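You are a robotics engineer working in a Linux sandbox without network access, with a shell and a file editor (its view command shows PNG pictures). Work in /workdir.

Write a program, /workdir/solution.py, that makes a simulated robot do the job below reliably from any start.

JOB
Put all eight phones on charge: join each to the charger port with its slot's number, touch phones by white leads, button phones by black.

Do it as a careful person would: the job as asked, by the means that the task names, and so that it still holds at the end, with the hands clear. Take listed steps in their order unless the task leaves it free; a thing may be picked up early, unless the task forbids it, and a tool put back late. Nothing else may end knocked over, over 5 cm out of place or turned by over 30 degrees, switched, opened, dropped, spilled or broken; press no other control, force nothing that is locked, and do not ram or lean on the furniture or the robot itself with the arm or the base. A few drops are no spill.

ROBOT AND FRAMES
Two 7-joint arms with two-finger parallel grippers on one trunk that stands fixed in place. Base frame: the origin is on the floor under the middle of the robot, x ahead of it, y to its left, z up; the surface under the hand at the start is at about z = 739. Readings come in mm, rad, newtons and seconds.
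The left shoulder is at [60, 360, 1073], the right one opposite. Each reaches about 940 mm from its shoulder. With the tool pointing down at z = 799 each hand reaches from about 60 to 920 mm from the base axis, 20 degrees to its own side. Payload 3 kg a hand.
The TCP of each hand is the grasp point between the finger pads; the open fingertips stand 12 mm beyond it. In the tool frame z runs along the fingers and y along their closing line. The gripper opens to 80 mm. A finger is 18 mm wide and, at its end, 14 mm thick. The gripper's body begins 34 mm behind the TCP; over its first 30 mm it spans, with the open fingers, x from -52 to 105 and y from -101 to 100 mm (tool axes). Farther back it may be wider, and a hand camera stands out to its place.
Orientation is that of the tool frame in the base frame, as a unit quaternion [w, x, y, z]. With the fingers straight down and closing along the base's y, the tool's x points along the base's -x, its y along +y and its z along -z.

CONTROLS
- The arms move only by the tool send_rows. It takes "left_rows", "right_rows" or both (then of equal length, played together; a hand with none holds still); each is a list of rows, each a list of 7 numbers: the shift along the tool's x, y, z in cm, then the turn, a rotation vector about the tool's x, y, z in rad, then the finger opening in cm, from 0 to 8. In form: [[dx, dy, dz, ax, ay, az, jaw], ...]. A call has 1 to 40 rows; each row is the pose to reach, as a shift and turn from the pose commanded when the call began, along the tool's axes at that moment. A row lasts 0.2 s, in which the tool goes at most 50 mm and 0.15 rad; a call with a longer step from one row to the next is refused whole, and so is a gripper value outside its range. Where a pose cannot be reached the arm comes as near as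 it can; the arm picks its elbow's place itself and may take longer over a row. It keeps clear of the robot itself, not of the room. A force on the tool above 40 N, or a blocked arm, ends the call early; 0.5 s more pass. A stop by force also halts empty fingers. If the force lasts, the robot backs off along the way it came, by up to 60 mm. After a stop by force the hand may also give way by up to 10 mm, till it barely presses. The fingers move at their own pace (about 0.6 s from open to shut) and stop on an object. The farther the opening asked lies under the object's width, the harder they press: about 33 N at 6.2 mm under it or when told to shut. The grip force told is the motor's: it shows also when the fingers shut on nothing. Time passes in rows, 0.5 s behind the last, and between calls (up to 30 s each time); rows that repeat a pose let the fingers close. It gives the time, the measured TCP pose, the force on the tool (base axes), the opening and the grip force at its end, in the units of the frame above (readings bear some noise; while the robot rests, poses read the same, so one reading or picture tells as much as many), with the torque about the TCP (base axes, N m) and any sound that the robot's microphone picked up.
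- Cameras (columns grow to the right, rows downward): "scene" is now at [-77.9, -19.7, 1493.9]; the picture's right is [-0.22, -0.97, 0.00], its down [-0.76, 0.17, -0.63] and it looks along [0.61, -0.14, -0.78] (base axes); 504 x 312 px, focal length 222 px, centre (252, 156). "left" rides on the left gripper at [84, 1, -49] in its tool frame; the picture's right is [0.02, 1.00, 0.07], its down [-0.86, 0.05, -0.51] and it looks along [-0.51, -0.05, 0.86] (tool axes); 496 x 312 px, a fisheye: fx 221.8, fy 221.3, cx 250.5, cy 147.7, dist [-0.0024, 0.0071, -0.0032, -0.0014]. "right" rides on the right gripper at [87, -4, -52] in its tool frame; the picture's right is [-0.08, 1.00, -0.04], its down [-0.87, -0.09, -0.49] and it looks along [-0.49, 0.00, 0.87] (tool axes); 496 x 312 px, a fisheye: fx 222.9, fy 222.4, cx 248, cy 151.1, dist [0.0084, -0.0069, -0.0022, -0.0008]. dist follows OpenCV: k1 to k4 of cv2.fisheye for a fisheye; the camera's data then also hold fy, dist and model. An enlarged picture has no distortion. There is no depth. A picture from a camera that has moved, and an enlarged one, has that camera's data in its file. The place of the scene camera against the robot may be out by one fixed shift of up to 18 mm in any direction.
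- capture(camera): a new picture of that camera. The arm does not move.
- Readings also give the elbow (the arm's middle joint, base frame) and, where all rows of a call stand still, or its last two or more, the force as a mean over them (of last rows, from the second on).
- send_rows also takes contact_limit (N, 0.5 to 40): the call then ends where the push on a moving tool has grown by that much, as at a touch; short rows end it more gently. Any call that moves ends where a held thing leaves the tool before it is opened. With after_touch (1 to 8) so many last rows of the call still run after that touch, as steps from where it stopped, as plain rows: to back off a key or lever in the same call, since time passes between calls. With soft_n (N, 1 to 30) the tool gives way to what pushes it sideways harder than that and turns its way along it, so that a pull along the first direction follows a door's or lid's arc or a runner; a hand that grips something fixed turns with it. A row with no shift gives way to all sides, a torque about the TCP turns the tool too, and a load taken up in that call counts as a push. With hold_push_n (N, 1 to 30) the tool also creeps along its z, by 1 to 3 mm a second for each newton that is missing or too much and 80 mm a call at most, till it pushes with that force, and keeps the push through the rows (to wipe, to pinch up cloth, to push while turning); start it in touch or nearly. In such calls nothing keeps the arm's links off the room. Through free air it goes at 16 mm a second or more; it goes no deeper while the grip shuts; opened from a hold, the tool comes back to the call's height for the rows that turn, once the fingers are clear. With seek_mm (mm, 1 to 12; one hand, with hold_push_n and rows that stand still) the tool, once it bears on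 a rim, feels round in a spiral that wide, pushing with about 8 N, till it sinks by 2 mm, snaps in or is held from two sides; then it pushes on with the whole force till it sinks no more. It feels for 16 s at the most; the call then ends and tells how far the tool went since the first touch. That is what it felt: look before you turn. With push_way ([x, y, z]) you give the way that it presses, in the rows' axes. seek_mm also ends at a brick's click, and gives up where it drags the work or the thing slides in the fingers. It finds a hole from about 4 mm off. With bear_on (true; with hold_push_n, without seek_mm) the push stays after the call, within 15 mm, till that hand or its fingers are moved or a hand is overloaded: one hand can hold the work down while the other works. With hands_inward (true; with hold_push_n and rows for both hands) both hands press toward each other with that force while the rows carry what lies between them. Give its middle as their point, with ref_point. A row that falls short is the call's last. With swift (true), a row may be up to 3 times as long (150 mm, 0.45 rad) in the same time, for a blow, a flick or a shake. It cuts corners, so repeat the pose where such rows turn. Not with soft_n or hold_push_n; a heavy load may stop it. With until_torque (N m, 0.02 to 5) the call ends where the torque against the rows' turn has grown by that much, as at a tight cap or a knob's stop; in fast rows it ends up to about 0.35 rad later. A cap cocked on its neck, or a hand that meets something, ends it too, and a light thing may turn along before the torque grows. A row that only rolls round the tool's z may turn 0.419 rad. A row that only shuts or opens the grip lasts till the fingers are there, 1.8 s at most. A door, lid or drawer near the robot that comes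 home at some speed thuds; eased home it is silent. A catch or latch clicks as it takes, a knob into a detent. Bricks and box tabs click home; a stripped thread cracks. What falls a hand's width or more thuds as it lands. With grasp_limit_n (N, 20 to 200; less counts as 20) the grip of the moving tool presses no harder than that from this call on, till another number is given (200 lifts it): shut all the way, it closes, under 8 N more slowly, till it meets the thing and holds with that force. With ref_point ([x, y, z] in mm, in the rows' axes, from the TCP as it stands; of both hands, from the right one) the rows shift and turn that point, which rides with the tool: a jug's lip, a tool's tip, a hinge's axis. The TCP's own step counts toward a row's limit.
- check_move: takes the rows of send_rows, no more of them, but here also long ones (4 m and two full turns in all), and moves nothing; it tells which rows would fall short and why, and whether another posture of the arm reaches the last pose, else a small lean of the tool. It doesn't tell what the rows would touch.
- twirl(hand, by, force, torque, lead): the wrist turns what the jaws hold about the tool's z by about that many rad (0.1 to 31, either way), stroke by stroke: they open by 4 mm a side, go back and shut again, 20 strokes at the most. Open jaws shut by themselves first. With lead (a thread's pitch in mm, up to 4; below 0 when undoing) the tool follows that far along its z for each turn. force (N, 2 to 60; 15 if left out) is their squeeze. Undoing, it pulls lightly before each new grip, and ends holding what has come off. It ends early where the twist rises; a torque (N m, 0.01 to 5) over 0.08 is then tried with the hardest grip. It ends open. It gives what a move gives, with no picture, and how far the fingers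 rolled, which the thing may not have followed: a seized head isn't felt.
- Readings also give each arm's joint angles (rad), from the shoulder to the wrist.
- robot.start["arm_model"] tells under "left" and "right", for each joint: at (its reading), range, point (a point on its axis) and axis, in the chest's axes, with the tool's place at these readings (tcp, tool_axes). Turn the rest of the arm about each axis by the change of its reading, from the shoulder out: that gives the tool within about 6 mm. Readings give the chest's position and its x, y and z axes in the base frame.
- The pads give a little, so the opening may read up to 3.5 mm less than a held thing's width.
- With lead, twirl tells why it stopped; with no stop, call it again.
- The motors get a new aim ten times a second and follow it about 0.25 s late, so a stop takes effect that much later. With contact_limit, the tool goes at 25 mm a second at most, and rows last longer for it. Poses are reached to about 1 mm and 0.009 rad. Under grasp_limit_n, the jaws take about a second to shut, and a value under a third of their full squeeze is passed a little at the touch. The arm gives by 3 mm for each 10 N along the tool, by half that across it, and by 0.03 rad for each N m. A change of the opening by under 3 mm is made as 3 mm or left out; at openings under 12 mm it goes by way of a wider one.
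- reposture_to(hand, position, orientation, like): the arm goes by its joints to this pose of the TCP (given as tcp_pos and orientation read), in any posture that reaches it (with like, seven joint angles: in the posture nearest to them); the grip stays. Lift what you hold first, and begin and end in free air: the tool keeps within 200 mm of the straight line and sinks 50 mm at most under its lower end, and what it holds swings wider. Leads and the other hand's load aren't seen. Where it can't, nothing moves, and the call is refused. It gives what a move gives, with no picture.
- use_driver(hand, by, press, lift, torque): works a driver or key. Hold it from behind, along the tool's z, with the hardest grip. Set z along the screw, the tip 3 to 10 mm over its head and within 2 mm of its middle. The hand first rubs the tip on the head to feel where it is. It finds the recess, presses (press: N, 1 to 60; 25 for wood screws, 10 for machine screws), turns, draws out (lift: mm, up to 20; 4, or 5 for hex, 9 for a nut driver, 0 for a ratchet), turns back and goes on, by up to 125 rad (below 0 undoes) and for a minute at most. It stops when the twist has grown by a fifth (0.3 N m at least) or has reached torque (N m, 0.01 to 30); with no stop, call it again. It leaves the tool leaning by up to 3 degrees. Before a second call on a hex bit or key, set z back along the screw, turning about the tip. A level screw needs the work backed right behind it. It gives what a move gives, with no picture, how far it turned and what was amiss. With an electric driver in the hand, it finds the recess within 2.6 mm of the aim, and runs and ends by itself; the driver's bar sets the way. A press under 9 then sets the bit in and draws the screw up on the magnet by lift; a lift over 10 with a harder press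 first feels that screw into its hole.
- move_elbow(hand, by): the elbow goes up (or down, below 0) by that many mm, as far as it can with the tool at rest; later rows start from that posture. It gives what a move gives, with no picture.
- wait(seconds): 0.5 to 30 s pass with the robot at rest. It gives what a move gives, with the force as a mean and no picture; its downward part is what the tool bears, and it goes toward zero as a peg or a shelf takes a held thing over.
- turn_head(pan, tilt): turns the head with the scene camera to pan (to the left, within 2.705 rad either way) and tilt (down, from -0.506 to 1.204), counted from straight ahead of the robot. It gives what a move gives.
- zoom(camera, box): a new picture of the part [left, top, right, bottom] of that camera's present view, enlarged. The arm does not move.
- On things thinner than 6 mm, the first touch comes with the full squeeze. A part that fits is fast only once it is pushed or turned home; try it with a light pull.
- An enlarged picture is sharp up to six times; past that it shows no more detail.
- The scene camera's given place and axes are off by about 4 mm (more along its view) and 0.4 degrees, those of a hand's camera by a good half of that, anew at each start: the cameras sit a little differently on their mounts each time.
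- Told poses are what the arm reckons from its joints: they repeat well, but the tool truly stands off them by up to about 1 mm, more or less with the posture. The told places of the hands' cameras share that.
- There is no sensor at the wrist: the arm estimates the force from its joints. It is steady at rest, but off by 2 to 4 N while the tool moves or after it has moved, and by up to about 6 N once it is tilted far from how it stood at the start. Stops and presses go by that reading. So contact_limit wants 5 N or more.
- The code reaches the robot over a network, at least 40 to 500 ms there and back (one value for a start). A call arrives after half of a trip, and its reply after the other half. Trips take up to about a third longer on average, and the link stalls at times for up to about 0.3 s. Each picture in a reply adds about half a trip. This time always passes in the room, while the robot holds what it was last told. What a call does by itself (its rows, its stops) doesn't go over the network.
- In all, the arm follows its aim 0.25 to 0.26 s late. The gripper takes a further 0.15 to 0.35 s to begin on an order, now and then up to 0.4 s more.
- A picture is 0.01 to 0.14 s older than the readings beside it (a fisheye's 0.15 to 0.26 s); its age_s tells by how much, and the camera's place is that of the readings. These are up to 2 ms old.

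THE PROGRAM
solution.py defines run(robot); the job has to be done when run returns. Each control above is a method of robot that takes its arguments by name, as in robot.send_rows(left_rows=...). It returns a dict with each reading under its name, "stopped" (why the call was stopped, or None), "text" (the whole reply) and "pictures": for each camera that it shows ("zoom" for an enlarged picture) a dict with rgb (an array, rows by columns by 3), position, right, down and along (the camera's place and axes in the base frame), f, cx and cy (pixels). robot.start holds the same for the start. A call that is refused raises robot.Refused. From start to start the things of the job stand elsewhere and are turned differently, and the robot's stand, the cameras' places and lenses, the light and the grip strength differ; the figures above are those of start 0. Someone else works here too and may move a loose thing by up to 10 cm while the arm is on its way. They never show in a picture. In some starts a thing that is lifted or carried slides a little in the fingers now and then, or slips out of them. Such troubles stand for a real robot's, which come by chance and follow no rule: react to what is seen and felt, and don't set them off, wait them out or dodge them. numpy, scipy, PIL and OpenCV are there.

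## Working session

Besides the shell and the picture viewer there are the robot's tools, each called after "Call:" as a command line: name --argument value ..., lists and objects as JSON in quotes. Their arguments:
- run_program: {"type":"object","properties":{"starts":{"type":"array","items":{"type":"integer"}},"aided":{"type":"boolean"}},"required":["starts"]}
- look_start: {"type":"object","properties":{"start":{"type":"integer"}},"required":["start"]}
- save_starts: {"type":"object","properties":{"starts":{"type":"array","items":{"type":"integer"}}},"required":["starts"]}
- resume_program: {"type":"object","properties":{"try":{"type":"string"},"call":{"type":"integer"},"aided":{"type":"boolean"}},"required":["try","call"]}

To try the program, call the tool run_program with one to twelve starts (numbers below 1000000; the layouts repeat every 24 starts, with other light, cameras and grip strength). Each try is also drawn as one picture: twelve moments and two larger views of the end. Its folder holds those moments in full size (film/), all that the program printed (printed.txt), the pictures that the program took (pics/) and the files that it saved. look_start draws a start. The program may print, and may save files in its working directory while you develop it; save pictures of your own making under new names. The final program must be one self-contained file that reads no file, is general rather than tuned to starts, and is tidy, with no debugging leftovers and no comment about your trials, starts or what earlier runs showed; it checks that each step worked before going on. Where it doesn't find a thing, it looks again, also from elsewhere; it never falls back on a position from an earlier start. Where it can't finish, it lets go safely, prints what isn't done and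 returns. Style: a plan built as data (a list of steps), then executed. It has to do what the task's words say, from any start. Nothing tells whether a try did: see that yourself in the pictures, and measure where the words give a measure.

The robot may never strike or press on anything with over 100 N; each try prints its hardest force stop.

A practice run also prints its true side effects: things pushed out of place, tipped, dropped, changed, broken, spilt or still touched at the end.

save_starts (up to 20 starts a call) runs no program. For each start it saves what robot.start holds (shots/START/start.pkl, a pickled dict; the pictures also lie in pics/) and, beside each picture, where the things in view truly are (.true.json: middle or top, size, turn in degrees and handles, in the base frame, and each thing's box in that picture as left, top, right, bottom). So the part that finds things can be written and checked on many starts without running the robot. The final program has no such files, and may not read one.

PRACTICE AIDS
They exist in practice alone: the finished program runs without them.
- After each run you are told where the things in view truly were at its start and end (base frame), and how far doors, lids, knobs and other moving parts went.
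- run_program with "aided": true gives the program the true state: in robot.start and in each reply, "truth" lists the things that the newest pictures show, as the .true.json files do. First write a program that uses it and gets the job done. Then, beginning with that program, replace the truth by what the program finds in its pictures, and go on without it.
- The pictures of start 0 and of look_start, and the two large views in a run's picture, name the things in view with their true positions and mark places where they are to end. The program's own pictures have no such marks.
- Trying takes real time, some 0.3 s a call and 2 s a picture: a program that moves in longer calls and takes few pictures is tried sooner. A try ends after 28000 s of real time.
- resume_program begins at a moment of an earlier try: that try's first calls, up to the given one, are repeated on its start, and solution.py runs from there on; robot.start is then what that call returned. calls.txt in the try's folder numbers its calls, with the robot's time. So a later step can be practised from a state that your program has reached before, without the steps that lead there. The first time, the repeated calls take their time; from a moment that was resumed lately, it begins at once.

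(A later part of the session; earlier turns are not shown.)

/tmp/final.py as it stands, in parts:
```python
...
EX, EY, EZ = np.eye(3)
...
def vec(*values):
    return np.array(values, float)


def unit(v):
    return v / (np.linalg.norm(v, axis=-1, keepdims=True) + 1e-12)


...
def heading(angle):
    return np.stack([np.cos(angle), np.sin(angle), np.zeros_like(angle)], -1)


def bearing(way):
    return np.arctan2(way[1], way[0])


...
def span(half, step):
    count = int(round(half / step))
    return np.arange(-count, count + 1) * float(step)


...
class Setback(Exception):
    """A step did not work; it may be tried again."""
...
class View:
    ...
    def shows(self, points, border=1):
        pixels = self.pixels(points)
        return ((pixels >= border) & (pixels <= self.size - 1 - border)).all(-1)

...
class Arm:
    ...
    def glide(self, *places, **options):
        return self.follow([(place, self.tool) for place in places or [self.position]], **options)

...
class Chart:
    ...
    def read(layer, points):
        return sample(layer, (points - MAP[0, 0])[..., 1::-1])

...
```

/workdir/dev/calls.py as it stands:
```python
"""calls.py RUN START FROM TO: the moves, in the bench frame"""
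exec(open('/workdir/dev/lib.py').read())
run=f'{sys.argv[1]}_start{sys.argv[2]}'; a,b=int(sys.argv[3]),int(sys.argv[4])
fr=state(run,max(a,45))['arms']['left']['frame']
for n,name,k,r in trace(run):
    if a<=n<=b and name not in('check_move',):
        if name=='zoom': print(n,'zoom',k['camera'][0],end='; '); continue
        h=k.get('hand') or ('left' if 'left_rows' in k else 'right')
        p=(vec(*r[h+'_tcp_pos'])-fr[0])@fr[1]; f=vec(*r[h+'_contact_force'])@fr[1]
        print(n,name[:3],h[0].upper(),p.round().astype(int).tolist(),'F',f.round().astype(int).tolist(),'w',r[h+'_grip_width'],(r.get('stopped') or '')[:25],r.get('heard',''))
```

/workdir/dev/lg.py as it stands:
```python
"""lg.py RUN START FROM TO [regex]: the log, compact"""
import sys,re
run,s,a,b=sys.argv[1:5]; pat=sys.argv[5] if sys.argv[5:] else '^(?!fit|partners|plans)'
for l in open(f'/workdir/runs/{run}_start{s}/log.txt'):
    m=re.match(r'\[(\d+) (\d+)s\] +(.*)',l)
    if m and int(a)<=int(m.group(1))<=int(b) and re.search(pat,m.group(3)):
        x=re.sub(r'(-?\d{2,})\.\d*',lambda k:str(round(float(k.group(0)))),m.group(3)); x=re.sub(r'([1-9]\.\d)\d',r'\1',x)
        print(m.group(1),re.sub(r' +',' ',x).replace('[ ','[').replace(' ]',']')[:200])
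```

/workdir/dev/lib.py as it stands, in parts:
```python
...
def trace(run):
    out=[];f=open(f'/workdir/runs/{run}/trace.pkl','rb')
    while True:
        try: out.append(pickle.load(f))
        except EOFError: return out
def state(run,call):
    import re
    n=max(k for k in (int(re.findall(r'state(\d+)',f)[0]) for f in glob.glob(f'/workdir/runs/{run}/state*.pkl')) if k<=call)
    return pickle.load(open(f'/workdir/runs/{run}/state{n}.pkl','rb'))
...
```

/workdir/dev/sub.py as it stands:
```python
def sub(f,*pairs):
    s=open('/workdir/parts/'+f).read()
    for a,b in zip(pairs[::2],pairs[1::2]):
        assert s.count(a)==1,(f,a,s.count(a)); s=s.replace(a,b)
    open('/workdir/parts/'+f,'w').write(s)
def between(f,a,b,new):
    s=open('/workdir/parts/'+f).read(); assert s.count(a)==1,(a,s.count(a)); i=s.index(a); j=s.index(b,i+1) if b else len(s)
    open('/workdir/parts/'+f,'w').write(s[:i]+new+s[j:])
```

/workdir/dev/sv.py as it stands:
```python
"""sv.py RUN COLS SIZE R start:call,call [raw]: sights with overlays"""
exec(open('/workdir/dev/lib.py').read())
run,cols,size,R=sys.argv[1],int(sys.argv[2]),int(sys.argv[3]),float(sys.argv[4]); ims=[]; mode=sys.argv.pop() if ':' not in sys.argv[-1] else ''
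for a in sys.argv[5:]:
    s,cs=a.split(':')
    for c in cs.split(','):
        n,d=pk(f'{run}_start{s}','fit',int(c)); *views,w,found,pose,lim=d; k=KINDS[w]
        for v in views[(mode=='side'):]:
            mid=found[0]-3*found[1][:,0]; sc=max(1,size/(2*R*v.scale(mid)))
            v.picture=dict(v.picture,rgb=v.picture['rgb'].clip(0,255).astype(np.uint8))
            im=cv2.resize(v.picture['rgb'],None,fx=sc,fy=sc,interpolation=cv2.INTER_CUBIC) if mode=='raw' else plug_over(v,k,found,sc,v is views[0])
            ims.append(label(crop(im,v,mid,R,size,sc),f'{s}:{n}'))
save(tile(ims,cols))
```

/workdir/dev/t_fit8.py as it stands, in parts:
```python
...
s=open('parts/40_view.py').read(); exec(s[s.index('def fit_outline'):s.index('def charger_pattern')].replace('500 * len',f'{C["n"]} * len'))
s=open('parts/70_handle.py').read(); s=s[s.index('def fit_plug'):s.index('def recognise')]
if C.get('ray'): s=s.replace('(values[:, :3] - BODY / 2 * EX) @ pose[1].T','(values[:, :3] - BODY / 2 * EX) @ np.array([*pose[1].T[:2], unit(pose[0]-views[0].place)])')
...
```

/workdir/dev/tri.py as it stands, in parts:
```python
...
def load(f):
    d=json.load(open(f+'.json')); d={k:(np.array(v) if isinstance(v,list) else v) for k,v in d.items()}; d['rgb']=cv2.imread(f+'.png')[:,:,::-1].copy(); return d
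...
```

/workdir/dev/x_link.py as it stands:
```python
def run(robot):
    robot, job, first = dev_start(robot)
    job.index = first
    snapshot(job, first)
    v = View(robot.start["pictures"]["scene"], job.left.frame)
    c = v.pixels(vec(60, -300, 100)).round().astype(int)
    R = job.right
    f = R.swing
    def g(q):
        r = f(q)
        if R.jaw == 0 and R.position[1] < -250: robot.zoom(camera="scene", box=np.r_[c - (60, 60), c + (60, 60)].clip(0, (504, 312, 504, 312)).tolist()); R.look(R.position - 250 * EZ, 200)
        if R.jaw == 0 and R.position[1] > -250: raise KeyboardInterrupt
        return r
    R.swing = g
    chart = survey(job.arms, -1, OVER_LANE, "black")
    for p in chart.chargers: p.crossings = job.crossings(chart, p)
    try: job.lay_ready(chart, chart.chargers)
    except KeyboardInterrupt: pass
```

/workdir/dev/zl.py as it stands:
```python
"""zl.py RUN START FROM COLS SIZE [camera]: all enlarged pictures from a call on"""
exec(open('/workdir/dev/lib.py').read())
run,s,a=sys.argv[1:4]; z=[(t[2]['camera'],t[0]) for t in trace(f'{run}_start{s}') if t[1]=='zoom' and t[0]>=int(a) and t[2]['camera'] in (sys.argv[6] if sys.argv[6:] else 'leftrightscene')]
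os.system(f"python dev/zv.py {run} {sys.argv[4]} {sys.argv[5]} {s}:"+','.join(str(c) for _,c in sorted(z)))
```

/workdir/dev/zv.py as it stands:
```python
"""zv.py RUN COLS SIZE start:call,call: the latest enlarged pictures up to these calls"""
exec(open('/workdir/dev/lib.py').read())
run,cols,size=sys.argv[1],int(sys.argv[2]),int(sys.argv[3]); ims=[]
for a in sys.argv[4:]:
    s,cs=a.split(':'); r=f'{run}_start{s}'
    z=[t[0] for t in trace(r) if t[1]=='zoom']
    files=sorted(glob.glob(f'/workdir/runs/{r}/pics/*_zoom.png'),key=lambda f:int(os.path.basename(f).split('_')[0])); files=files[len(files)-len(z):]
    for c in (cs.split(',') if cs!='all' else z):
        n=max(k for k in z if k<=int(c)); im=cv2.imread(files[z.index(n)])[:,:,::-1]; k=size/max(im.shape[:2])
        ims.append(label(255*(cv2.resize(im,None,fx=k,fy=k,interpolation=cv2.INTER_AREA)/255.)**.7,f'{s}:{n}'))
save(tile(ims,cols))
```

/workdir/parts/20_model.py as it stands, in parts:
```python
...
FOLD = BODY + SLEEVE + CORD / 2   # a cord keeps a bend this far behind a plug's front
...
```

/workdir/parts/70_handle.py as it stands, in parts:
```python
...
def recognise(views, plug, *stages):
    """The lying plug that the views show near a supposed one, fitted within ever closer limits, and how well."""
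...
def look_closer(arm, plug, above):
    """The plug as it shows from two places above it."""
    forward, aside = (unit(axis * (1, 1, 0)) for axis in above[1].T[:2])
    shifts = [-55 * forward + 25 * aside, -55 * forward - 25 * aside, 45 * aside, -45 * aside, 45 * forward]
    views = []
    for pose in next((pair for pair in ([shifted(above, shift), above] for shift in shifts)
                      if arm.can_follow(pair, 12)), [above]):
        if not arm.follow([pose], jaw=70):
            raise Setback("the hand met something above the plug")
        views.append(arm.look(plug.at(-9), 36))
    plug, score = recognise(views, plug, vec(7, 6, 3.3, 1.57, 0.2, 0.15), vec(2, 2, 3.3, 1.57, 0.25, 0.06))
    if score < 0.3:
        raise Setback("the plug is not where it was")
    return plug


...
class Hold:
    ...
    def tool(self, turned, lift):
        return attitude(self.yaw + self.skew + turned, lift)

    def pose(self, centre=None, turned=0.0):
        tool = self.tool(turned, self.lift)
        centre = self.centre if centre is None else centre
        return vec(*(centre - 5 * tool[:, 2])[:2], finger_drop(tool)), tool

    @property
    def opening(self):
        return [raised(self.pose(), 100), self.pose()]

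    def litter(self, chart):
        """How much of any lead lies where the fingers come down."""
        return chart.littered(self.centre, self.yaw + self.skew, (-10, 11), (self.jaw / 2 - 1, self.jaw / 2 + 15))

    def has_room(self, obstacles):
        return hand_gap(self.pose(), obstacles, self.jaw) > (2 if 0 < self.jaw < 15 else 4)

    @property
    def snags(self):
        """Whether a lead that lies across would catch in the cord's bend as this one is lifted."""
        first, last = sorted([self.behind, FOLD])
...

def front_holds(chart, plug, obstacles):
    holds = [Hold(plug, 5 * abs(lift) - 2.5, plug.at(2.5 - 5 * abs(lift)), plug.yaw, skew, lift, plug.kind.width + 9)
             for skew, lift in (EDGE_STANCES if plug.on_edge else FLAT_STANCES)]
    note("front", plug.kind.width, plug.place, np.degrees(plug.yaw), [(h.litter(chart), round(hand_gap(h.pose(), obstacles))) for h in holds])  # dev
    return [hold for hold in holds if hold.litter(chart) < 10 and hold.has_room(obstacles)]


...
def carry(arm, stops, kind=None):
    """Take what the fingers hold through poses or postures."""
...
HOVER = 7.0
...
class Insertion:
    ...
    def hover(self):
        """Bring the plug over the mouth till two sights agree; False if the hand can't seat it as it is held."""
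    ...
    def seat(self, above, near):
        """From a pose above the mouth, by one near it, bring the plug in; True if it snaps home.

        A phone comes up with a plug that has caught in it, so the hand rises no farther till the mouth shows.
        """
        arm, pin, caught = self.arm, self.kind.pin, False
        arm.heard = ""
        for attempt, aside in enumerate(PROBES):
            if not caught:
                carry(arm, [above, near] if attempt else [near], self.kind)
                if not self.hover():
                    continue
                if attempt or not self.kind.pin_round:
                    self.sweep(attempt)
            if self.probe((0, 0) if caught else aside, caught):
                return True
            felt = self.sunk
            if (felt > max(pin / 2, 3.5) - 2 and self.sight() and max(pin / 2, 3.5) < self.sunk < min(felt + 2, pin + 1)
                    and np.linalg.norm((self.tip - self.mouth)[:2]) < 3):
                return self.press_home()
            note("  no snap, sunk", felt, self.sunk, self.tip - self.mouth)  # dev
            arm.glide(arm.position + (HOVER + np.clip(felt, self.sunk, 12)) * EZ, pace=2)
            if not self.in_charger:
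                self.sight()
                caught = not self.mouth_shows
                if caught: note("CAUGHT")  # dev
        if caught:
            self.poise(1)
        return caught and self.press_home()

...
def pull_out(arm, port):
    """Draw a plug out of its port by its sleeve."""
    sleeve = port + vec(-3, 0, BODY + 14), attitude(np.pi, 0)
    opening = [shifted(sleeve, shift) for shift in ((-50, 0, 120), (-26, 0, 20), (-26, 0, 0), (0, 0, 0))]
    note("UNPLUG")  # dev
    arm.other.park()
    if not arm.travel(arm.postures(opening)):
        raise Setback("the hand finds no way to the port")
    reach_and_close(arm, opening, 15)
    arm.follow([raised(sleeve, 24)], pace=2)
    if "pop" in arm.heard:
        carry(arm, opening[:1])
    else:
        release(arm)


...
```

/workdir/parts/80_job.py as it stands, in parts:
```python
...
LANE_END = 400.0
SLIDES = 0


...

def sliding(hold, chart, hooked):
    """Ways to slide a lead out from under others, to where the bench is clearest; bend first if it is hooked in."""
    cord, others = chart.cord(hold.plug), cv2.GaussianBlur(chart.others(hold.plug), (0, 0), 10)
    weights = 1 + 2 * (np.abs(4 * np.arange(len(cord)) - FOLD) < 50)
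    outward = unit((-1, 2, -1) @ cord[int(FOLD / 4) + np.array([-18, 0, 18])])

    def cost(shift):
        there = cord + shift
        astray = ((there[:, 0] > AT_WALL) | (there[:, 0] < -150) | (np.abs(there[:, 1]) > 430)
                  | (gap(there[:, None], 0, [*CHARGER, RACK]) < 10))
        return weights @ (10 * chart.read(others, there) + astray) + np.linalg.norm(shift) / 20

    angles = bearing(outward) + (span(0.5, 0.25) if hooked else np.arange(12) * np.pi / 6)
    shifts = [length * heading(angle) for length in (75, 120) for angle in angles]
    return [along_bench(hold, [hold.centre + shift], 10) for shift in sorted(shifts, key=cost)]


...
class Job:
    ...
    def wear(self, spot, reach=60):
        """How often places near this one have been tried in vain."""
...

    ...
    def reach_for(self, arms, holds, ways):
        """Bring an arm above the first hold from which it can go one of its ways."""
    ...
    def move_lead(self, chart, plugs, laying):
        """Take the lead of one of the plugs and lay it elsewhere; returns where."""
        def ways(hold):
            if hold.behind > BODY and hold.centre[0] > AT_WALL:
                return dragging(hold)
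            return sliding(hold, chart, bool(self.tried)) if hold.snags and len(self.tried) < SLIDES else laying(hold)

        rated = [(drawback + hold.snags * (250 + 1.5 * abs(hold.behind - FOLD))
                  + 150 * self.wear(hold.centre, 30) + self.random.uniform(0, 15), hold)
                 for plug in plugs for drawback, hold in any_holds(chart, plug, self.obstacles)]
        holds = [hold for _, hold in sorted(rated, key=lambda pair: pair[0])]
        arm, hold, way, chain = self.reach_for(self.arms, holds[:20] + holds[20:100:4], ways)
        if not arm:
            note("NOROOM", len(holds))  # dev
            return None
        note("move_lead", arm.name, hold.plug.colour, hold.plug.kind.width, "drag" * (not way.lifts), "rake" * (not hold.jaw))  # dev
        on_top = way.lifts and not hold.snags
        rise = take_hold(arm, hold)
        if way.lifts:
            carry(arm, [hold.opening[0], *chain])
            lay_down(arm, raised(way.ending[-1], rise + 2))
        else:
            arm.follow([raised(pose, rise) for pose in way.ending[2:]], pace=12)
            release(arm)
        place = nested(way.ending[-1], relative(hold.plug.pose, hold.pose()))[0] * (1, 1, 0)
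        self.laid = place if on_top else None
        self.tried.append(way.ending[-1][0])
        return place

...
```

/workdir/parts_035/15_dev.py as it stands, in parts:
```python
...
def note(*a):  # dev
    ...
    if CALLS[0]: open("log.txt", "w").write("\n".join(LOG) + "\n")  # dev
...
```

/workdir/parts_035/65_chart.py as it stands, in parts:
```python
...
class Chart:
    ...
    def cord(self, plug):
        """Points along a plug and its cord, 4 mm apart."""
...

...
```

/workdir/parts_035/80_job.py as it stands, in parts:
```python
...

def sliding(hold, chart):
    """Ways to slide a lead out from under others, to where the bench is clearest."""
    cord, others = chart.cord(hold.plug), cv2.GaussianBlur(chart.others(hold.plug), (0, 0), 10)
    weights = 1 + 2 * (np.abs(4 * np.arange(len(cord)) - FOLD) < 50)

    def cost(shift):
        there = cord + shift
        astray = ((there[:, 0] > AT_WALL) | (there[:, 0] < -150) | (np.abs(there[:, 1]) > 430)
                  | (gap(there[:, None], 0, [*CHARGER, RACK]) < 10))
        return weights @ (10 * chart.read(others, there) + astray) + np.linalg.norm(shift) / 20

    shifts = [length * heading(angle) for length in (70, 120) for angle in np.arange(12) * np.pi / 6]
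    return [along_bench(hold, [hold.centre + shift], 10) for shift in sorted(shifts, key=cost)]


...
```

View /workdir/pics/a.png

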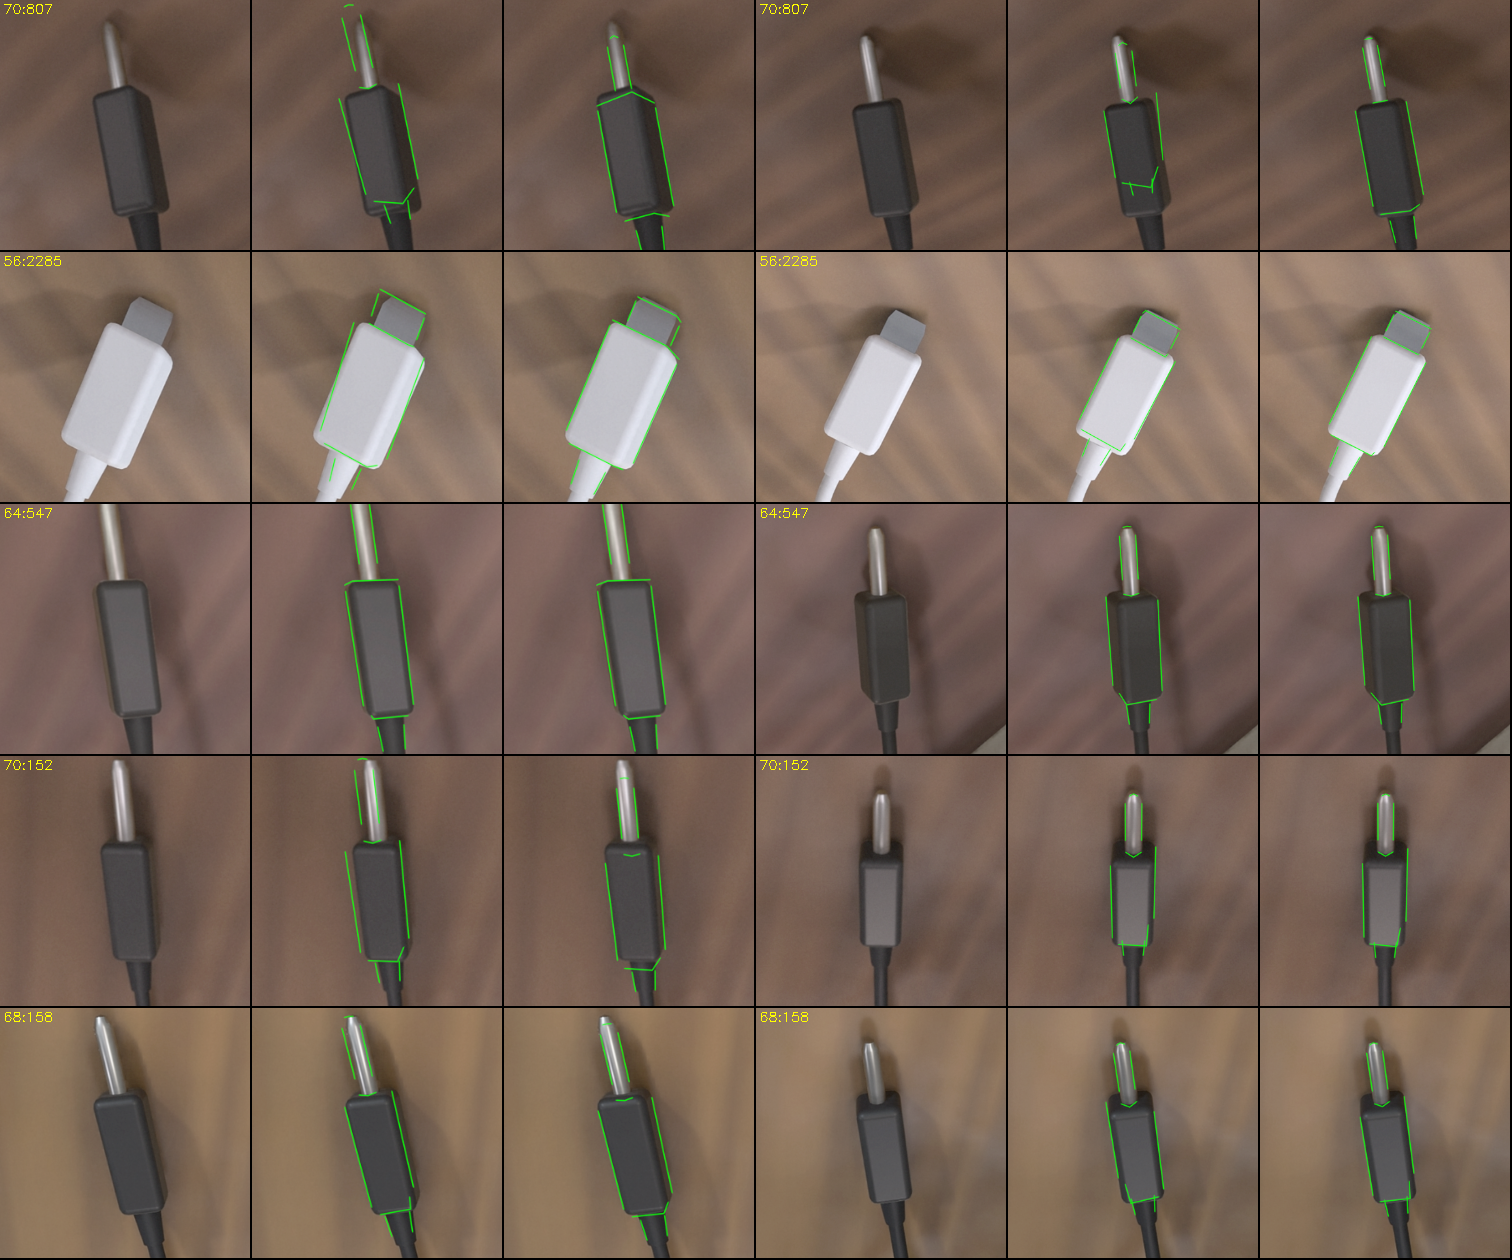

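```bash
cd /workdir && cat > /tmp/a.py <<'EOF'
exec(open('/workdir/dev/lib.py').read())
cs,out=pickle.load(open('/tmp/lie2.pkl','rb'))
import collections
Z=collections.defaultdict(list); G=collections.defaultdict(list)
for (r,c,tag),(_,_,res) in zip(cs,out):
    b=max(res[1:],key=lambda x:x[1]); Z[r].append((b[0][0][2],c,tag))
for r in Z:
    tr={t[0]:t for t in trace(r)}
    calls={int(l.split()[0]):l.split() for l in open(f'/workdir/runs/{r}/calls.txt') if l.split()[0].isdigit()}
    z,c,tag=Z[r][0]
    *vs,w,found,pose,lim=pickle.load(open(f'/workdir/runs/{r}/lie{tag}_{c}.pkl','rb'))
    rises=[float(l.split()[3]) for l in open(f'/workdir/runs/{r}/log.txt') if '] touch' in l]
    dt=np.median([float(calls[k+1][1])-float(calls[k][1]) for k in calls if k+1 in calls and calls[k][3]=='zoom' and calls[k+1][3]=='zoom'])
    print(r[9:],'z black %.1f white %.1f'%(np.median([z for z,c,t in Z[r] if t==10]),np.median([z for z,c,t in Z[r] if t==12])),'age',vs[0]['picture'].get('age_s'),'dt %.2f'%dt,'rise %.1f'%np.median(rises),state(r,c)['arms']['left']['mount_error']*vec(1,1,1,57,57,57))
EOF
python /tmp/a.py; cat parts/60_station.py | sed -n 35,94p
```

```text
50 z black 5.8 white 6.1 age 0.224 dt 0.40 rise 1.0 [ 1.16 -1.17 -1.76 -0.09  0.13 -0.01]
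56 z black 3.1 white 3.1 age 0.17 dt 0.60 rise 0.6 [ 0.35 -1.26 -0.99  0.02 -0.06  0.18]
62 z black 4.1 white 4.6 age 0.234 dt 0.10 rise 1.4 [ 2.06 -0.49 -2.4   0.01  0.17 -0.08]
63 z black 1.9 white 2.1 age 0.21 dt 0.20 rise 0.7 [ 1.21 -1.16 -1.47 -0.15 -0.   -0.02]
64 z black 5.1 white 5.0 age 0.2 dt 0.20 rise 1.4 [ 0.09 -0.57  4.38 -0.03  0.02 -0.03]
65 z black 2.6 white 3.3 age 0.202 dt 0.20 rise 1.2 [ 0.98 -0.42  2.43 -0.16 -0.    0.17]
66 z black 3.9 white 3.5 age 0.18 dt 0.20 rise 0.1 [-1.25 -1.48 -2.78  0.22 -0.08 -0.26]
67 z black 2.8 white 2.6 age 0.236 dt 0.40 rise 1.0 [-1.38 -0.81 -0.55  0.12  0.14  0.02]
68 z black 4.5 white 6.1 age 0.221 dt 0.30 rise 1.6 [-1.97  0.93 -0.58 -0.11  0.24 -0.03]
69 z black 3.0 white 3.4 age 0.248 dt 0.30 rise 1.1 [ 0.9  -0.99 -0.05 -0.08 -0.13  0.  ]
70 z black 1.2 white 2.7 age 0.173 dt 0.20 rise 1.2 [ 1.41 -2.9   4.17 -0.07 -0.11  0.55]
71 z black 4.5 white 3.7 age 0.218 dt 0.50 rise 0.6 [ 0.86 -0.7   1.64 -0.08  0.01 -0.03]
    arm.other.park()
    for stand in stands:
        if not any(arm.travel(arm.postures([shifted(stand, aside * arm.side * EY)]), FIXTURES)
                   for aside in (0, 50, 100, 150)):
            continue
        if likeness < 0.65:
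            likeness, frame = match_charger(arm.look(CHARGER_TOP * EZ, 190), 0 * EZ, (50, 50),
                                            np.radians(span(4, 0.5)), span(21, 3), 2)
            arm.set_frame(nested(arm.frame, frame) if likeness >= 0.65 else arm.frame)
        else:
            pictures += [arm.look(middle, radius).picture for middle, radius in sights
                         if unit(arm.camera_place - middle)[2] > 0.55]
    return pictures


def fit_station(arms, pictures, reach):
    """Fit the bench frame and the seats of the hands' cameras to the ports and sockets.

    Returns the places of the sockets and the usual miss.
    """
    first_frame, sightings = arms[-1].frame, []
    for hand, arm in enumerate(arms):
        for picture in pictures[hand]:
            view = View(picture, arm.frame, arm.mount_error)
            for index, (place, rim) in enumerate(LANDMARKS):
                if view.shows(place, 25) and unit(view.place - place)[2] > 0.55:
                    found, score = find_rim(view, place, rim, vec(reach, reach, 0))
                    if score > 0.4:
                        sightings.append((hand, picture, index, view.pixels(found), view.scale(found)))
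        if sum(sighting[0] == hand for sighting in sightings) < 12:
            raise Setback(f"the {arm.name} hand sees too little of the station")

    def misfit(values):
        frame = nested(first_frame, (values[:3], turn(EZ * values[3] / 300)))
        mount_errors = values[4:16].reshape(2, 6) / (1, 1, 1, 300, 300, 300)
        places = np.array([place for place, _ in LANDMARKS])
        places[8:] = places[8:] @ turn(EZ * values[16] / 300) + values[17:]
        misses = [(View(picture, frame, mount_errors[hand]).pixels(places[index]) - pixel) / scale
                  for hand, picture, index, pixel, scale in sightings]
        doubts = values[4:] * np.r_[([0.25] * 3 + [0.5] * 3) * 2, [0.8] * 4]
        return np.r_[np.ravel(misses), doubts], frame, mount_errors, places

    best = least_squares(lambda values: misfit(values)[0], np.zeros(20), loss="soft_l1", f_scale=0.3)
    misses, frame, mount_errors, places = misfit(best.x)
    for arm, arm.mount_error in zip(arms, mount_errors):
        arm.set_frame(frame)
    note("calibrated", len(sightings), np.median(np.abs(misses)), (np.abs(misses) > 1.5).sum(), best.x, frame[0], rotvec_of(frame[1])[2])  # dev
    return dict(zip(SOCKETS, places[8:])), np.median(np.abs(misses))


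def calibrate(arms):
    """Settle the bench frame with the hands' cameras; returns the places of the sockets."""
    pictures = [sight_station(arm) for arm in arms]
    fit_station(arms, pictures, 9)
    sockets, miss = fit_station(arms, pictures, 3)
    if miss > 0.7:
        raise Setback("the pictures of the station do not agree")
    return sockets
```

```bash
cd /workdir && python dev/lg.py 035 56 2320 2530 'lies|closed|probe|ASKEW|SEATED|SETBACK|RESIGHT|no snap|CAUGHT|PRESS|PUT|HEARD|plugs|UNPLUG|STOPPED|FORCE' | cut -c1-130 | head -70; python dev/sv.py 035 4 330 22 56:2325,2328 64:585,588
```

```text
2336 probe (0, 0) 0.86 [0.4 -0. 8.5] [0.52 0.1 -0.86]
2339 no snap, sunk 0.99 0.99 [0.04 0.02 -0.99]
2342 CAUGHT
2345 probe (0, 0) 0.42 [-0.8 1.1 9.] [-0.8 0.6 -0.42]
2356 no snap, sunk 1.2 1.2 [-0.5 0.12 -1.2]
2359 CAUGHT
2362 probe (0, 0) -6.3 [-0.4 -1.2 13] [0.54 -0.36 6.3]
2372 no snap, sunk -2.9 -2.9 [-0.56 0.09 2.9]
2375 CAUGHT
2378 probe (0, 0) 1.2 [0.29 -1.5 7.4] [-0.17 0.4 -1.2]
2390 no snap, sunk 1.2 1.2 [-0.48 0.12 -1.2]
2393 CAUGHT
2396 probe (0, 0) 0.79 [-1. -0.3 9.3] [0.02 0.07 -0.79]
2407 no snap, sunk 0.93 0.93 [-0.38 0.06 -0.93]
2410 CAUGHT
2413 probe (0, 0) 0.79 [-0. -0.7 6.9] [-0.29 -0.08 -0.79]
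2424 no snap, sunk 1.2 1.2 [0.28 -0.12 -1.2]
2427 CAUGHT
2430 probe (0, 0) 0.87 [0.4 -1.3 8.5] [0.42 0.33 -0.87]
2440 no snap, sunk 1.2 1.2 [-0.25 0.56 -1.2]
2443 CAUGHT
2446 probe (0, 0) 0.52 [0.2 -1. 10] [-0.16 -0.38 -0.52]
2457 no snap, sunk 0.49 0.49 [0.09 -0.35 -0.49]
2460 CAUGHT
2463 probe (0, 0) 1.0 [0.6 -1.3 8.1] [0.79 -1.0 -1.0]
2476 no snap, sunk 1.5 1.2 [0.44 -0.19 -1.2]
2479 CAUGHT
2480 PRESS HOME 0.66
2497 SETBACK the plug does not go in
2505 plugs []
2512 plugs [(12, 28, 49, 120, -66, 0.79)]
2512 UNPLUG
2520 SETBACK the fingers met something on their way to the plug
2528 plugs []
```

View /workdir/pics/a.png

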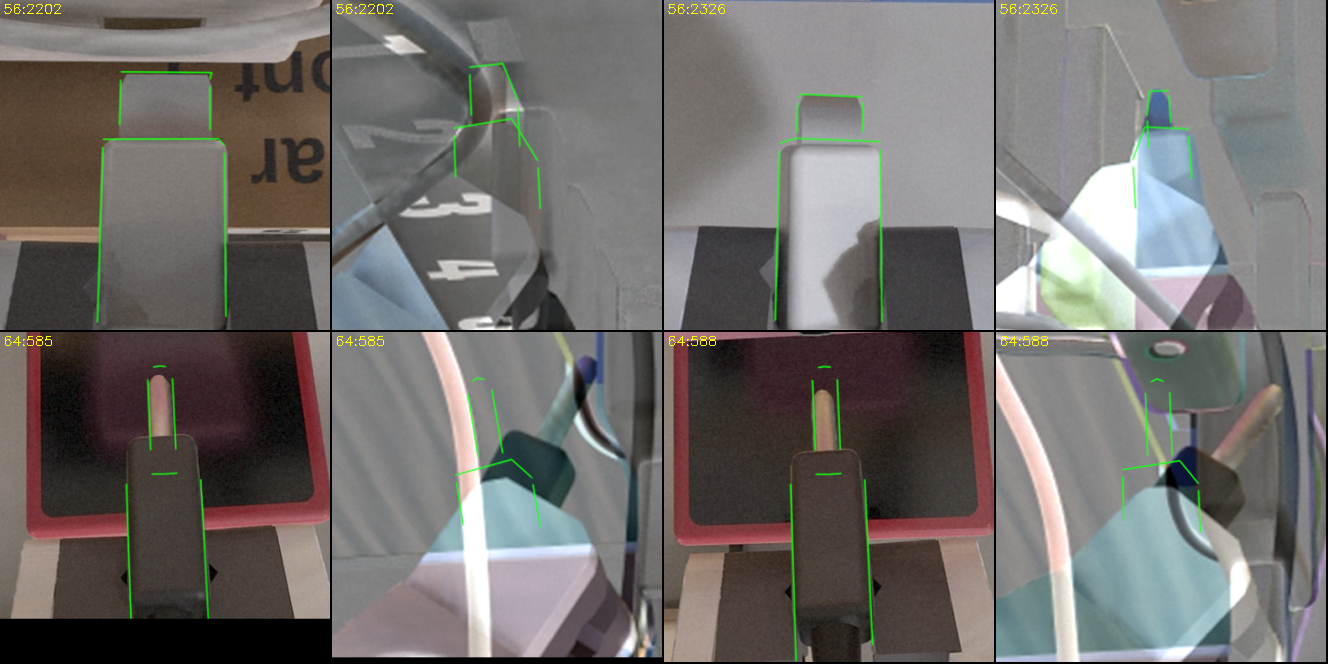

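```bash
cd /workdir && python dev/calls.py 035 56 2480 2522 | cut -c1-150;python dev/calls.py 035 56 2544 2549 | cut -c1-150; python dev/zl.py 035 56 2600 3 500 scene; grep -c UNPLUG runs/035_start*/log.txt | tr '\n' ' '
```

```text
2480 sen R [155, 131, 183] F [0, 2, -1] w 11.7  
2481 sen R [155, 131, 183] F [0, 2, 0] w 14.8  
2482 sen R [159, 131, 207] F [-1, 1, -4] w 14.8  
2483 sen R [159, 131, 207] F [-1, 1, -2] w 11.7  
2484 sen R [159, 131, 204] F [-1, 0, -2] w 11.7  
2485 sen R [159, 131, 201] F [1, 2, -1] w 11.7  
2486 sen R [159, 131, 199] F [1, 2, -1] w 11.7  
2487 sen R [159, 132, 199] F [1, 2, 3] w 11.7  
2488 sen R [159, 131, 199] F [0, 1, 7] w 11.7  
2489 sen R [159, 131, 198] F [0, 1, 12] w 11.7  
2490 sen R [159, 132, 197] F [-1, 3, 14] w 12.0  
2491 sen R [159, 131, 196] F [0, 3, 16] w 11.7  
2492 sen R [158, 131, 206] F [2, -1, -1] w 11.7  
2493 sen R [136, 130, 185] F [-2, 0, 3] w 13.8  
2494 rep L [139, 379, 451] F [-2, 1, 0] w 21.6  
2495 rep L [-96, 684, 442] F [1, 0, 1] w 21.6  
2496 sen R [108, 141, 315] F [0, 0, -1] w 13.5  
2497 sen R [82, 141, 353] F [1, 0, -1] w 13.5  
2498 rep R [116, -8, 450] F [0, 2, -2] w 13.5  
2499 rep R [-101, -603, 442] F [1, 0, 0] w 13.5  
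2500 rep L [0, 215, 390] F [0, 1, 1] w 21.6  
2501 zoom l; 2502 zoom l; 2503 zoom l; 2504 zoom l; 2505 zoom l; 2506 rep L [109, 230, 390] F [1, 2, 0] w 21.6  
2507 zoom l; 2508 zoom l; 2509 zoom l; 2510 zoom l; 2511 zoom l; 2512 zoom l; 2513 rep L [-97, 685, 443] F [0, 1, -1] w 21.6  
2514 rep R [-61, -25, 339] F [0, 0, -2] w 13.5  
2515 rep R [-52, 105, 188] F [-1, 1, 0] w 13.5  
2516 sen R [-52, 105, 188] F [0, 1, -1] w 13.5  
2517 sen R [-29, 105, 73] F [2, 2, 1] w 13.5  
2518 sen R [-11, 105, 67] F [-3, 0, 0] w 13.5 stopped in row 7 (right h 
2519 sen R [-11, 105, 68] F [-3, 0, 0] w 13.5  
2520 sen R [-54, 104, 189] F [0, 1, -1] w 13.5  
2521 rep R [-66, 14, 395] F [2, 1, -1] w 13.5  
2522 rep R [-100, -601, 443] F [3, 2, 0] w 13.5  
2544 rep R [-53, 105, 188] F [0, 1, 0] w 13.5  
2545 sen R [-53, 105, 188] F [0, 1, 0] w 13.5  
2546 sen R [-28, 105, 73] F [1, 0, 0] w 13.5  
2547 sen R [-11, 105, 67] F [-4, 0, 0] w 13.5 stopped in row 7 (right h 
2548 sen R [-11, 105, 68] F [-3, -1, 0] w 13.5  
2549 sen R [-53, 105, 188] F [0, 1, 0] w 13.5  
runs/035_start50/log.txt:0 runs/035_start56/log.txt:5 runs/035_start62/log.txt:0 runs/035_start63/log.txt:0 runs/035_start64/log.txt:0 runs/035_start65/log.txt:0 runs/035_start66/log.txt:0 runs/035_start67/log.txt:0 runs/035_start68/log.txt:0 runs/035_start69/log.txt:0 runs/035_start70/log.txt:2 runs/035_start71/log.txt:0 
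```

View /workdir/pics/a.png

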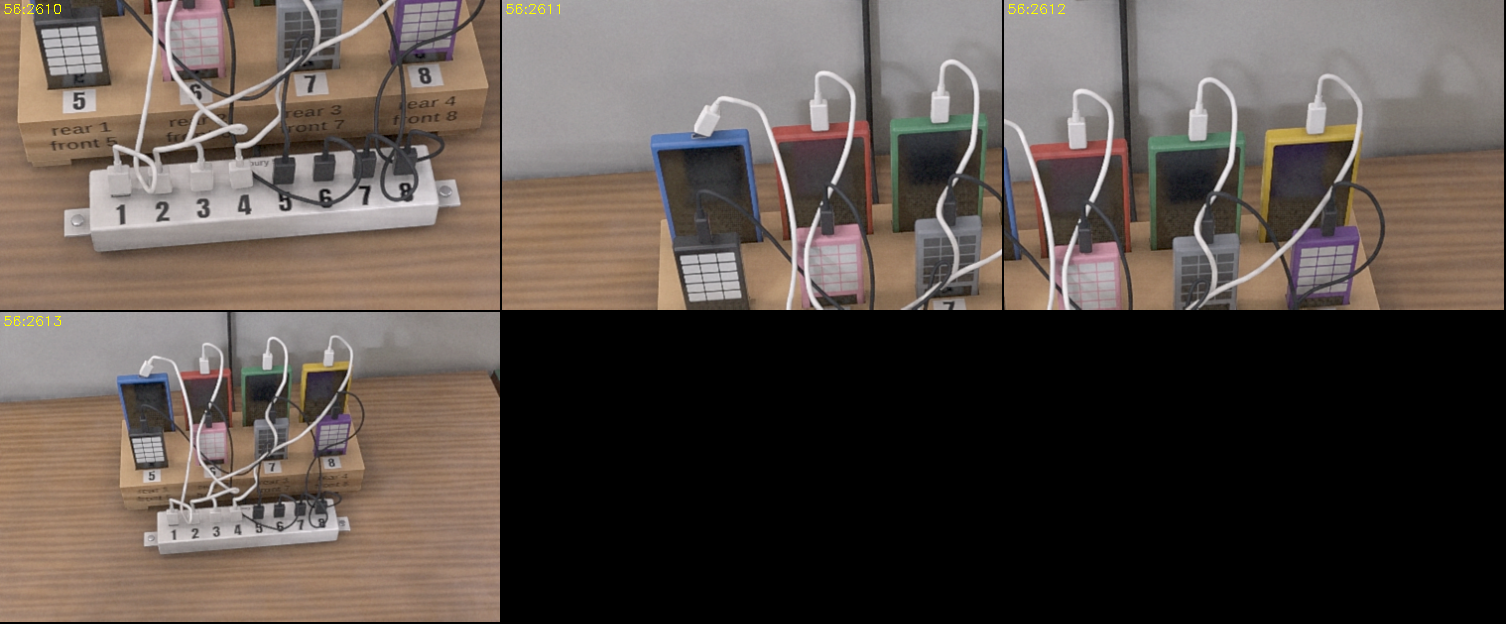

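```bash
cd /workdir && python - <<'EOF'
exec(open('dev/sub.py').read())
sub('70_handle.py',
'''    plug, score = recognise(views, plug, vec(7, 6, 3.3, 1.57, 0.2, 0.15), vec(2, 2, 3.3, 1.57, 0.25, 0.06))
    if score < 0.3:
        raise Setback("the plug is not where it was")
    return plug
''','''    stages = vec(7, 6, 3.3, 1.57, 0.2, 0.15), vec(2, 2, 3.3, 1.57, 0.25, 0.06)
    plug, score = recognise(views, plug, *stages)
    on_its_tip, tip_score = recognise(views, replace(plug, pitch=0.55), *stages)
    if max(score, tip_score) < 0.3:
        raise Setback("the plug is not where it was")
    if tip_score > score + 0.03: note("NOSEDOWN")  # dev
    return on_its_tip if tip_score > score + 0.03 else plug
''',
'BODY + 14), attitude','BODY + 15.5), attitude',
'''        arm, pin, caught = self.arm, self.kind.pin, False
''','''        arm, pin, caught, far_off = self.arm, self.kind.pin, False, 0
''',
'''                carry(arm, [above, near] if attempt else [near], self.kind)
                if not self.hover():
                    continue
''','''                carry(arm, [above, near] if attempt else [near], self.kind)
                if far_off > 1:
                    break
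                if not self.hover():
                    far_off += 1
                    continue
''',
'''            arm.glide(arm.position + (HOVER + np.clip(felt, self.sunk, 12)) * EZ, pace=2)
''','''            arm.glide(arm.position + (HOVER + np.clip(felt, self.sunk, 12)) * EZ, pace=2)
            far_off += felt > pin + 1
''',
'''        A phone comes up with a plug that has caught in it, so the hand rises no farther till the mouth shows.
''','''        A phone comes up with a plug that has caught in it, so the hand rises no farther till the mouth shows.
        A plug that is twice found far off is held too badly, and is given up.
''')
EOF
for s in 62 63 64 66 67 68 69 70 71; do echo "== $s"; python - $s <<'EOF'
import sys,re
L=open(f'/workdir/runs/035_start{sys.argv[1]}/log.txt').read().split('\n'); out=[]
for i,l in enumerate(L):
    if 'STEP connect' in l: out.append('\n#'+l.split()[-1])
    if 'CROSSED' in l: out.append('X%s-%s'%tuple(l.split()[-2:]))
    if '] reach' in l:
        h=re.search(r'hold (\S+)',l)[1]; mv='move_lead' in L[i+1]
        out.append(('slide' if 'drag' in L[i+1] else 'lift' if mv else 'take')+(f'({float(h):.0f},{l.split()[3][0]}@{l.split()[0][1:]})' if mv else ''))
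    if 'thud' in l: out.append('THUD')
print(''.join(x for x in ' '.join(out).splitlines(True) if 'X' in x)[:700])
EOF
done
```

```text
== 62
#6 X107-125 lift(11,r@401) take take 
#4 X171-359 X118-340 lift(184,l@886) take take 

== 63
#8 X324-355 X227-257 lift(11,l@58) X92-265 take take 

== 64
#8 X249-252 take take 
#7 X248-251 slide(216,l@221) X338-340 take take 
#6 X352-357 lift(11,r@414) take take 

== 66
#8 X330-361 X95-201 take take 
#6 X187-189 lift(11,r@405) take take 
#5 X183-186 slide(112,r@620) X187-189 slide(11,r@652) X195-197 lift(112,r@687) THUD take take 

== 67
#6 X210-214 lift(11,r@408) take take 

== 68
#8 X226-254 take take THUD 
#7 X226-254 slide(208,r@337) take take 

== 69
#8 X101-122 take take 

== 70

== 71
#8 X89-101 take take 
```

```bash
cd /workdir && python - <<'EOF'
exec(open('dev/sub.py').read())
between('70_handle.py','''    @property
    def snags''','\n\ndef front_holds','''    @property
    def snags(self):
        """From 0 to 1: how likely a lead that lies across is to slide into the cord's bend as this one is lifted."""
        reach = abs(self.behind - FOLD)
        before_bend = np.sign(self.behind - FOLD) * np.subtract(self.plug.crossings, FOLD)
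        return np.clip(before_bend[before_bend < reach] / 70 + 0.5, 0, min(reach / 70, 1)).max(initial=0)
''')
sub('80_job.py','SLIDES = 0\n','',
'''def sliding(hold, chart, hooked):
    """Ways to slide a lead out from under others, to where the bench is clearest; bend first if it is hooked in."""''','''def sliding(hold, chart):
    """Ways to slide a lead out from under others, to where the bench is clearest."""''',
'''    outward = unit((-1, 2, -1) @ cord[int(FOLD / 4) + np.array([-18, 0, 18])])
''','',
'''    angles = bearing(outward) + (span(0.5, 0.25) if hooked else np.arange(12) * np.pi / 6)
    shifts = [length * heading(angle) for length in (75, 120) for angle in angles]
''','''    shifts = [length * heading(angle) for length in (75, 120) for angle in np.arange(12) * np.pi / 6]
''',
'''sliding(hold, chart, bool(self.tried)) if hold.snags and len(self.tried) < SLIDES else laying(hold)''','''sliding(hold, chart) if hold.snags > 0.5 and not self.tried else laying(hold)''',
'''        rated = [(drawback + hold.snags * (250 + 1.5 * abs(hold.behind - FOLD))
                  + 150 * self.wear(hold.centre, 30) + self.random.uniform(0, 15), hold)
''','''        rated = [(drawback + 600 * hold.snags + 150 * self.wear(hold.centre, 30) + self.random.uniform(0, 15), hold)
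''',
'on_top = way.lifts and not hold.snags','on_top = way.lifts and hold.snags < 0.3',
'''        arm, hold, way, chain = self.reach_for(self.arms, holds[:20]''','''        if any(len(p.crossings) for p in plugs): note("holds", [(h.behind, round(h.snags, 1), int(r)) for r, h in sorted(rated, key=lambda pair: pair[0])[:60:4]])  # dev
        arm, hold, way, chain = self.reach_for(self.arms, holds[:20]''')
EOF
python dev/ch.py 035 1 1.3 66:618; sed -n '/def crossings/,/^    def [a-z]*(self.*:$/p' parts/65_chart.py; python dev/mk.py 035_start66 597 dev/x_link.py
```

```text
    def crossings(self, plug):
        """How far behind a plug's front other leads lie on its lead, or may do so."""
        cord = self.cord(plug)
        line = np.linspace(cord[:-1], cord[1:], 4, False, axis=1).reshape(-1, 3)
        aside = np.cross(EZ, unit(np.gradient(line, axis=0)))
        layer = self.cords[plug.colour]
        alike = self.others(plug) * (layer > 0.5 * np.median(self.read(layer, line)))
        left, right = (self.read(alike, line + way * aside) > 0.5 for way in (7, -7))
        crossed = (left | right) & np.all([np.convolve(side, np.ones(61), "same") > 1 for side in (left, right)], 0)
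        if plug.colour == "black":
            section = self.read(self.bright * self.bench, line + span(2, 1)[:, None, None] * aside)
            crossed |= (section.max(0) > 0.45) & (section.min(0) > 0.2 * np.median(section.min(0)))
        return 4 + np.flatnonzero(crossed[4:int(CORD)])

    def littered(self, centre, yaw, along, across, but=None):
state 597
```

View /workdir/pics/a.png

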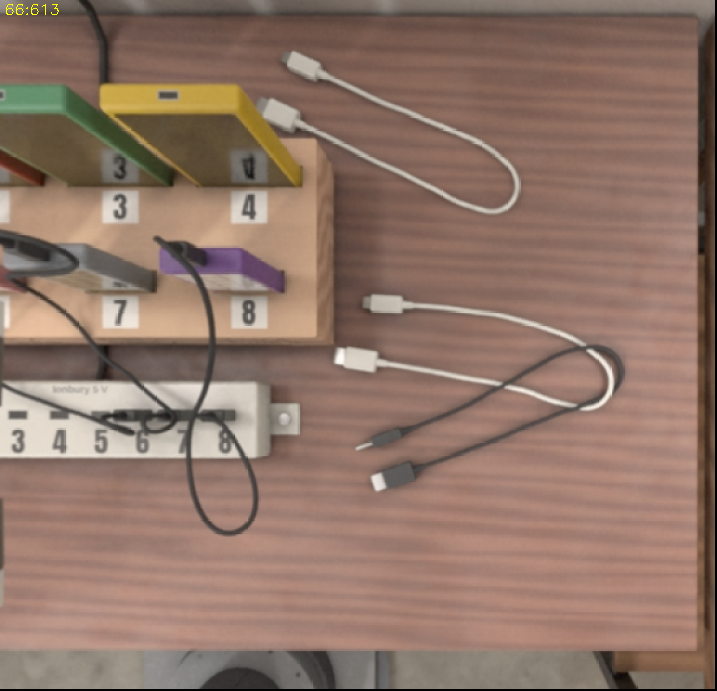

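Call:
resume_program --try "035_start66" --call 597

```text
start 66: the program ran to its end; ended at 927 s after 60 calls; force stops 0; side effects: ch lead7 is still touched; picture: runs/042_start66/film.png
truly, at the start (base frame, mm): charging lead middle [626.0, 145.0, 742.0]; charger plug middle [586.0, 41.0, 745.0], turned 170.0 degrees; phone plug middle [628.0, 35.0, 744.0], turned 170.0 degrees; charging lead middle [780.0, 42.0, 742.0]; charging lead middle [551.0, -495.0, 743.0]; charger plug middle [559.0, -379.0, 745.0], turned -13.0 degrees; phone plug middle [600.0, -403.0, 744.0], turned -8.0 degrees; charging lead middle [716.0, -438.0, 742.0]; charging lead middle [462.0, 158.0, 743.0]; charger plug middle [412.0, 59.0, 745.0], turned 164.0 degrees; phone plug middle [451.0, 45.0, 745.0], turned 164.0 degrees; charging lead middle [470.0, 60.0, 743.0]; charger plug middle [425.0, -42.0, 745.0], turned -164.0 degrees; phone plug middle [466.0, -33.0, 745.0], turned -164.0 degrees; charging lead middle [343.0, -453.0, 742.0]; charger plug middle [372.0, -346.0, 745.0], turned -26.0 degrees
truly, at the end (base frame, mm): charging lead middle [626.0, 145.0, 742.0]; charger plug middle [586.0, 41.0, 745.0], turned 170.0 degrees; phone plug middle [628.0, 35.0, 744.0], turned 170.0 degrees; charging lead middle [780.0, 42.0, 742.0]; phone plug middle [801.0, -66.0, 744.0], turned -180.0 degrees; charging lead middle [500.0, -444.0, 817.0]; charger plug middle [561.0, -429.0, 749.0], turned -69.0 degrees; phone plug middle [582.0, -415.0, 750.0], turned -54.0 degrees; charging lead middle [716.0, -438.0, 742.0]; charging lead middle [523.0, -307.0, 851.0]; charger plug middle [523.0, -283.0, 782.0], turned -94.0 degrees; phone plug middle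 [610.0, -316.0, 877.0], turned 84.0 degrees; charging lead middle [582.0, -230.0, 840.0]; charger plug middle [526.0, -253.0, 782.0], turned -94.0 degrees; phone plug middle [620.0, -229.0, 876.0], turned 85.0 degrees; charging lead middle [563.0, -170.0, 828.0]
```

```bash
cd /workdir; python dev/zl.py 042 66 620 4 380 scene; grep -v -E "fit|plans" runs/042_start66/log.txt | cut -c1-330
```

```text
[604 879s] identify black 16 0.97 is 16 0.59 0.32 [ -49.65 -216.93    4.92] [109.66   7.55   3.64]
[605 879s] identify black 9.50 0.96 is 9.50 0.45 0.55 [ -20.79 -207.89    6.08] [110.39   2.    -0.4 ]
[606 879s] identify black 16 0.83 is 16 0.28 0.24 [-39.13   1.39   6.77] [-85.27  -1.28  -2.7 ]
[607 879s] identify black 16 0.77 is 16 0.36 0.35 [ 226.99 -152.21    7.7 ] [-116.23   -5.73  -72.31]
[608 879s] identify black 9.50 0.75 is 9.50 0.26 0.29 [ -16.52 -297.06    6.55] [-70.23  -0.22 -19.95]
[609 879s] identify black 9.50 0.75 is 9.50 0.19 0.19 [-141.83   75.69    7.43] [-67.31  -4.44   0.59]
[609 879s] plugs [(16, -50, -217, 110, 4, 0.97), (9.5, -21, -208, 110, 0, 0.96)]
[609 879s] CROSSED [ -49.65 -216.93    4.92] 185 187
[609 879s] holds [(272, np.float64(0.1), 465), (264, np.float64(0.1), 480), (272, np.float64(0.1), 515), (272, np.float64(0.1), 548), (272, np.float64(0.1), 552), (272, np.float64(0.1), 571), (264, np.float64(0.1), 581), (272, np.float64(0.1), 588), (272, np.float64(0.1), 594), (264, np.float64(0.1), 662), (11, np.float64(0.9), 
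[611 892s] reach right black 16 [  43.2  -343.21    4.92] -62.70 hold 272 3.39 0 to [-85.  70.  12.]
[611 892s] move_lead right black 16  
[614 900s] touch 0.08 [-1.98 -0.35  1.4 ]
[616 902s] closed right None 1.80 36.8 [-1.66 -0.53  0.2 ]
```

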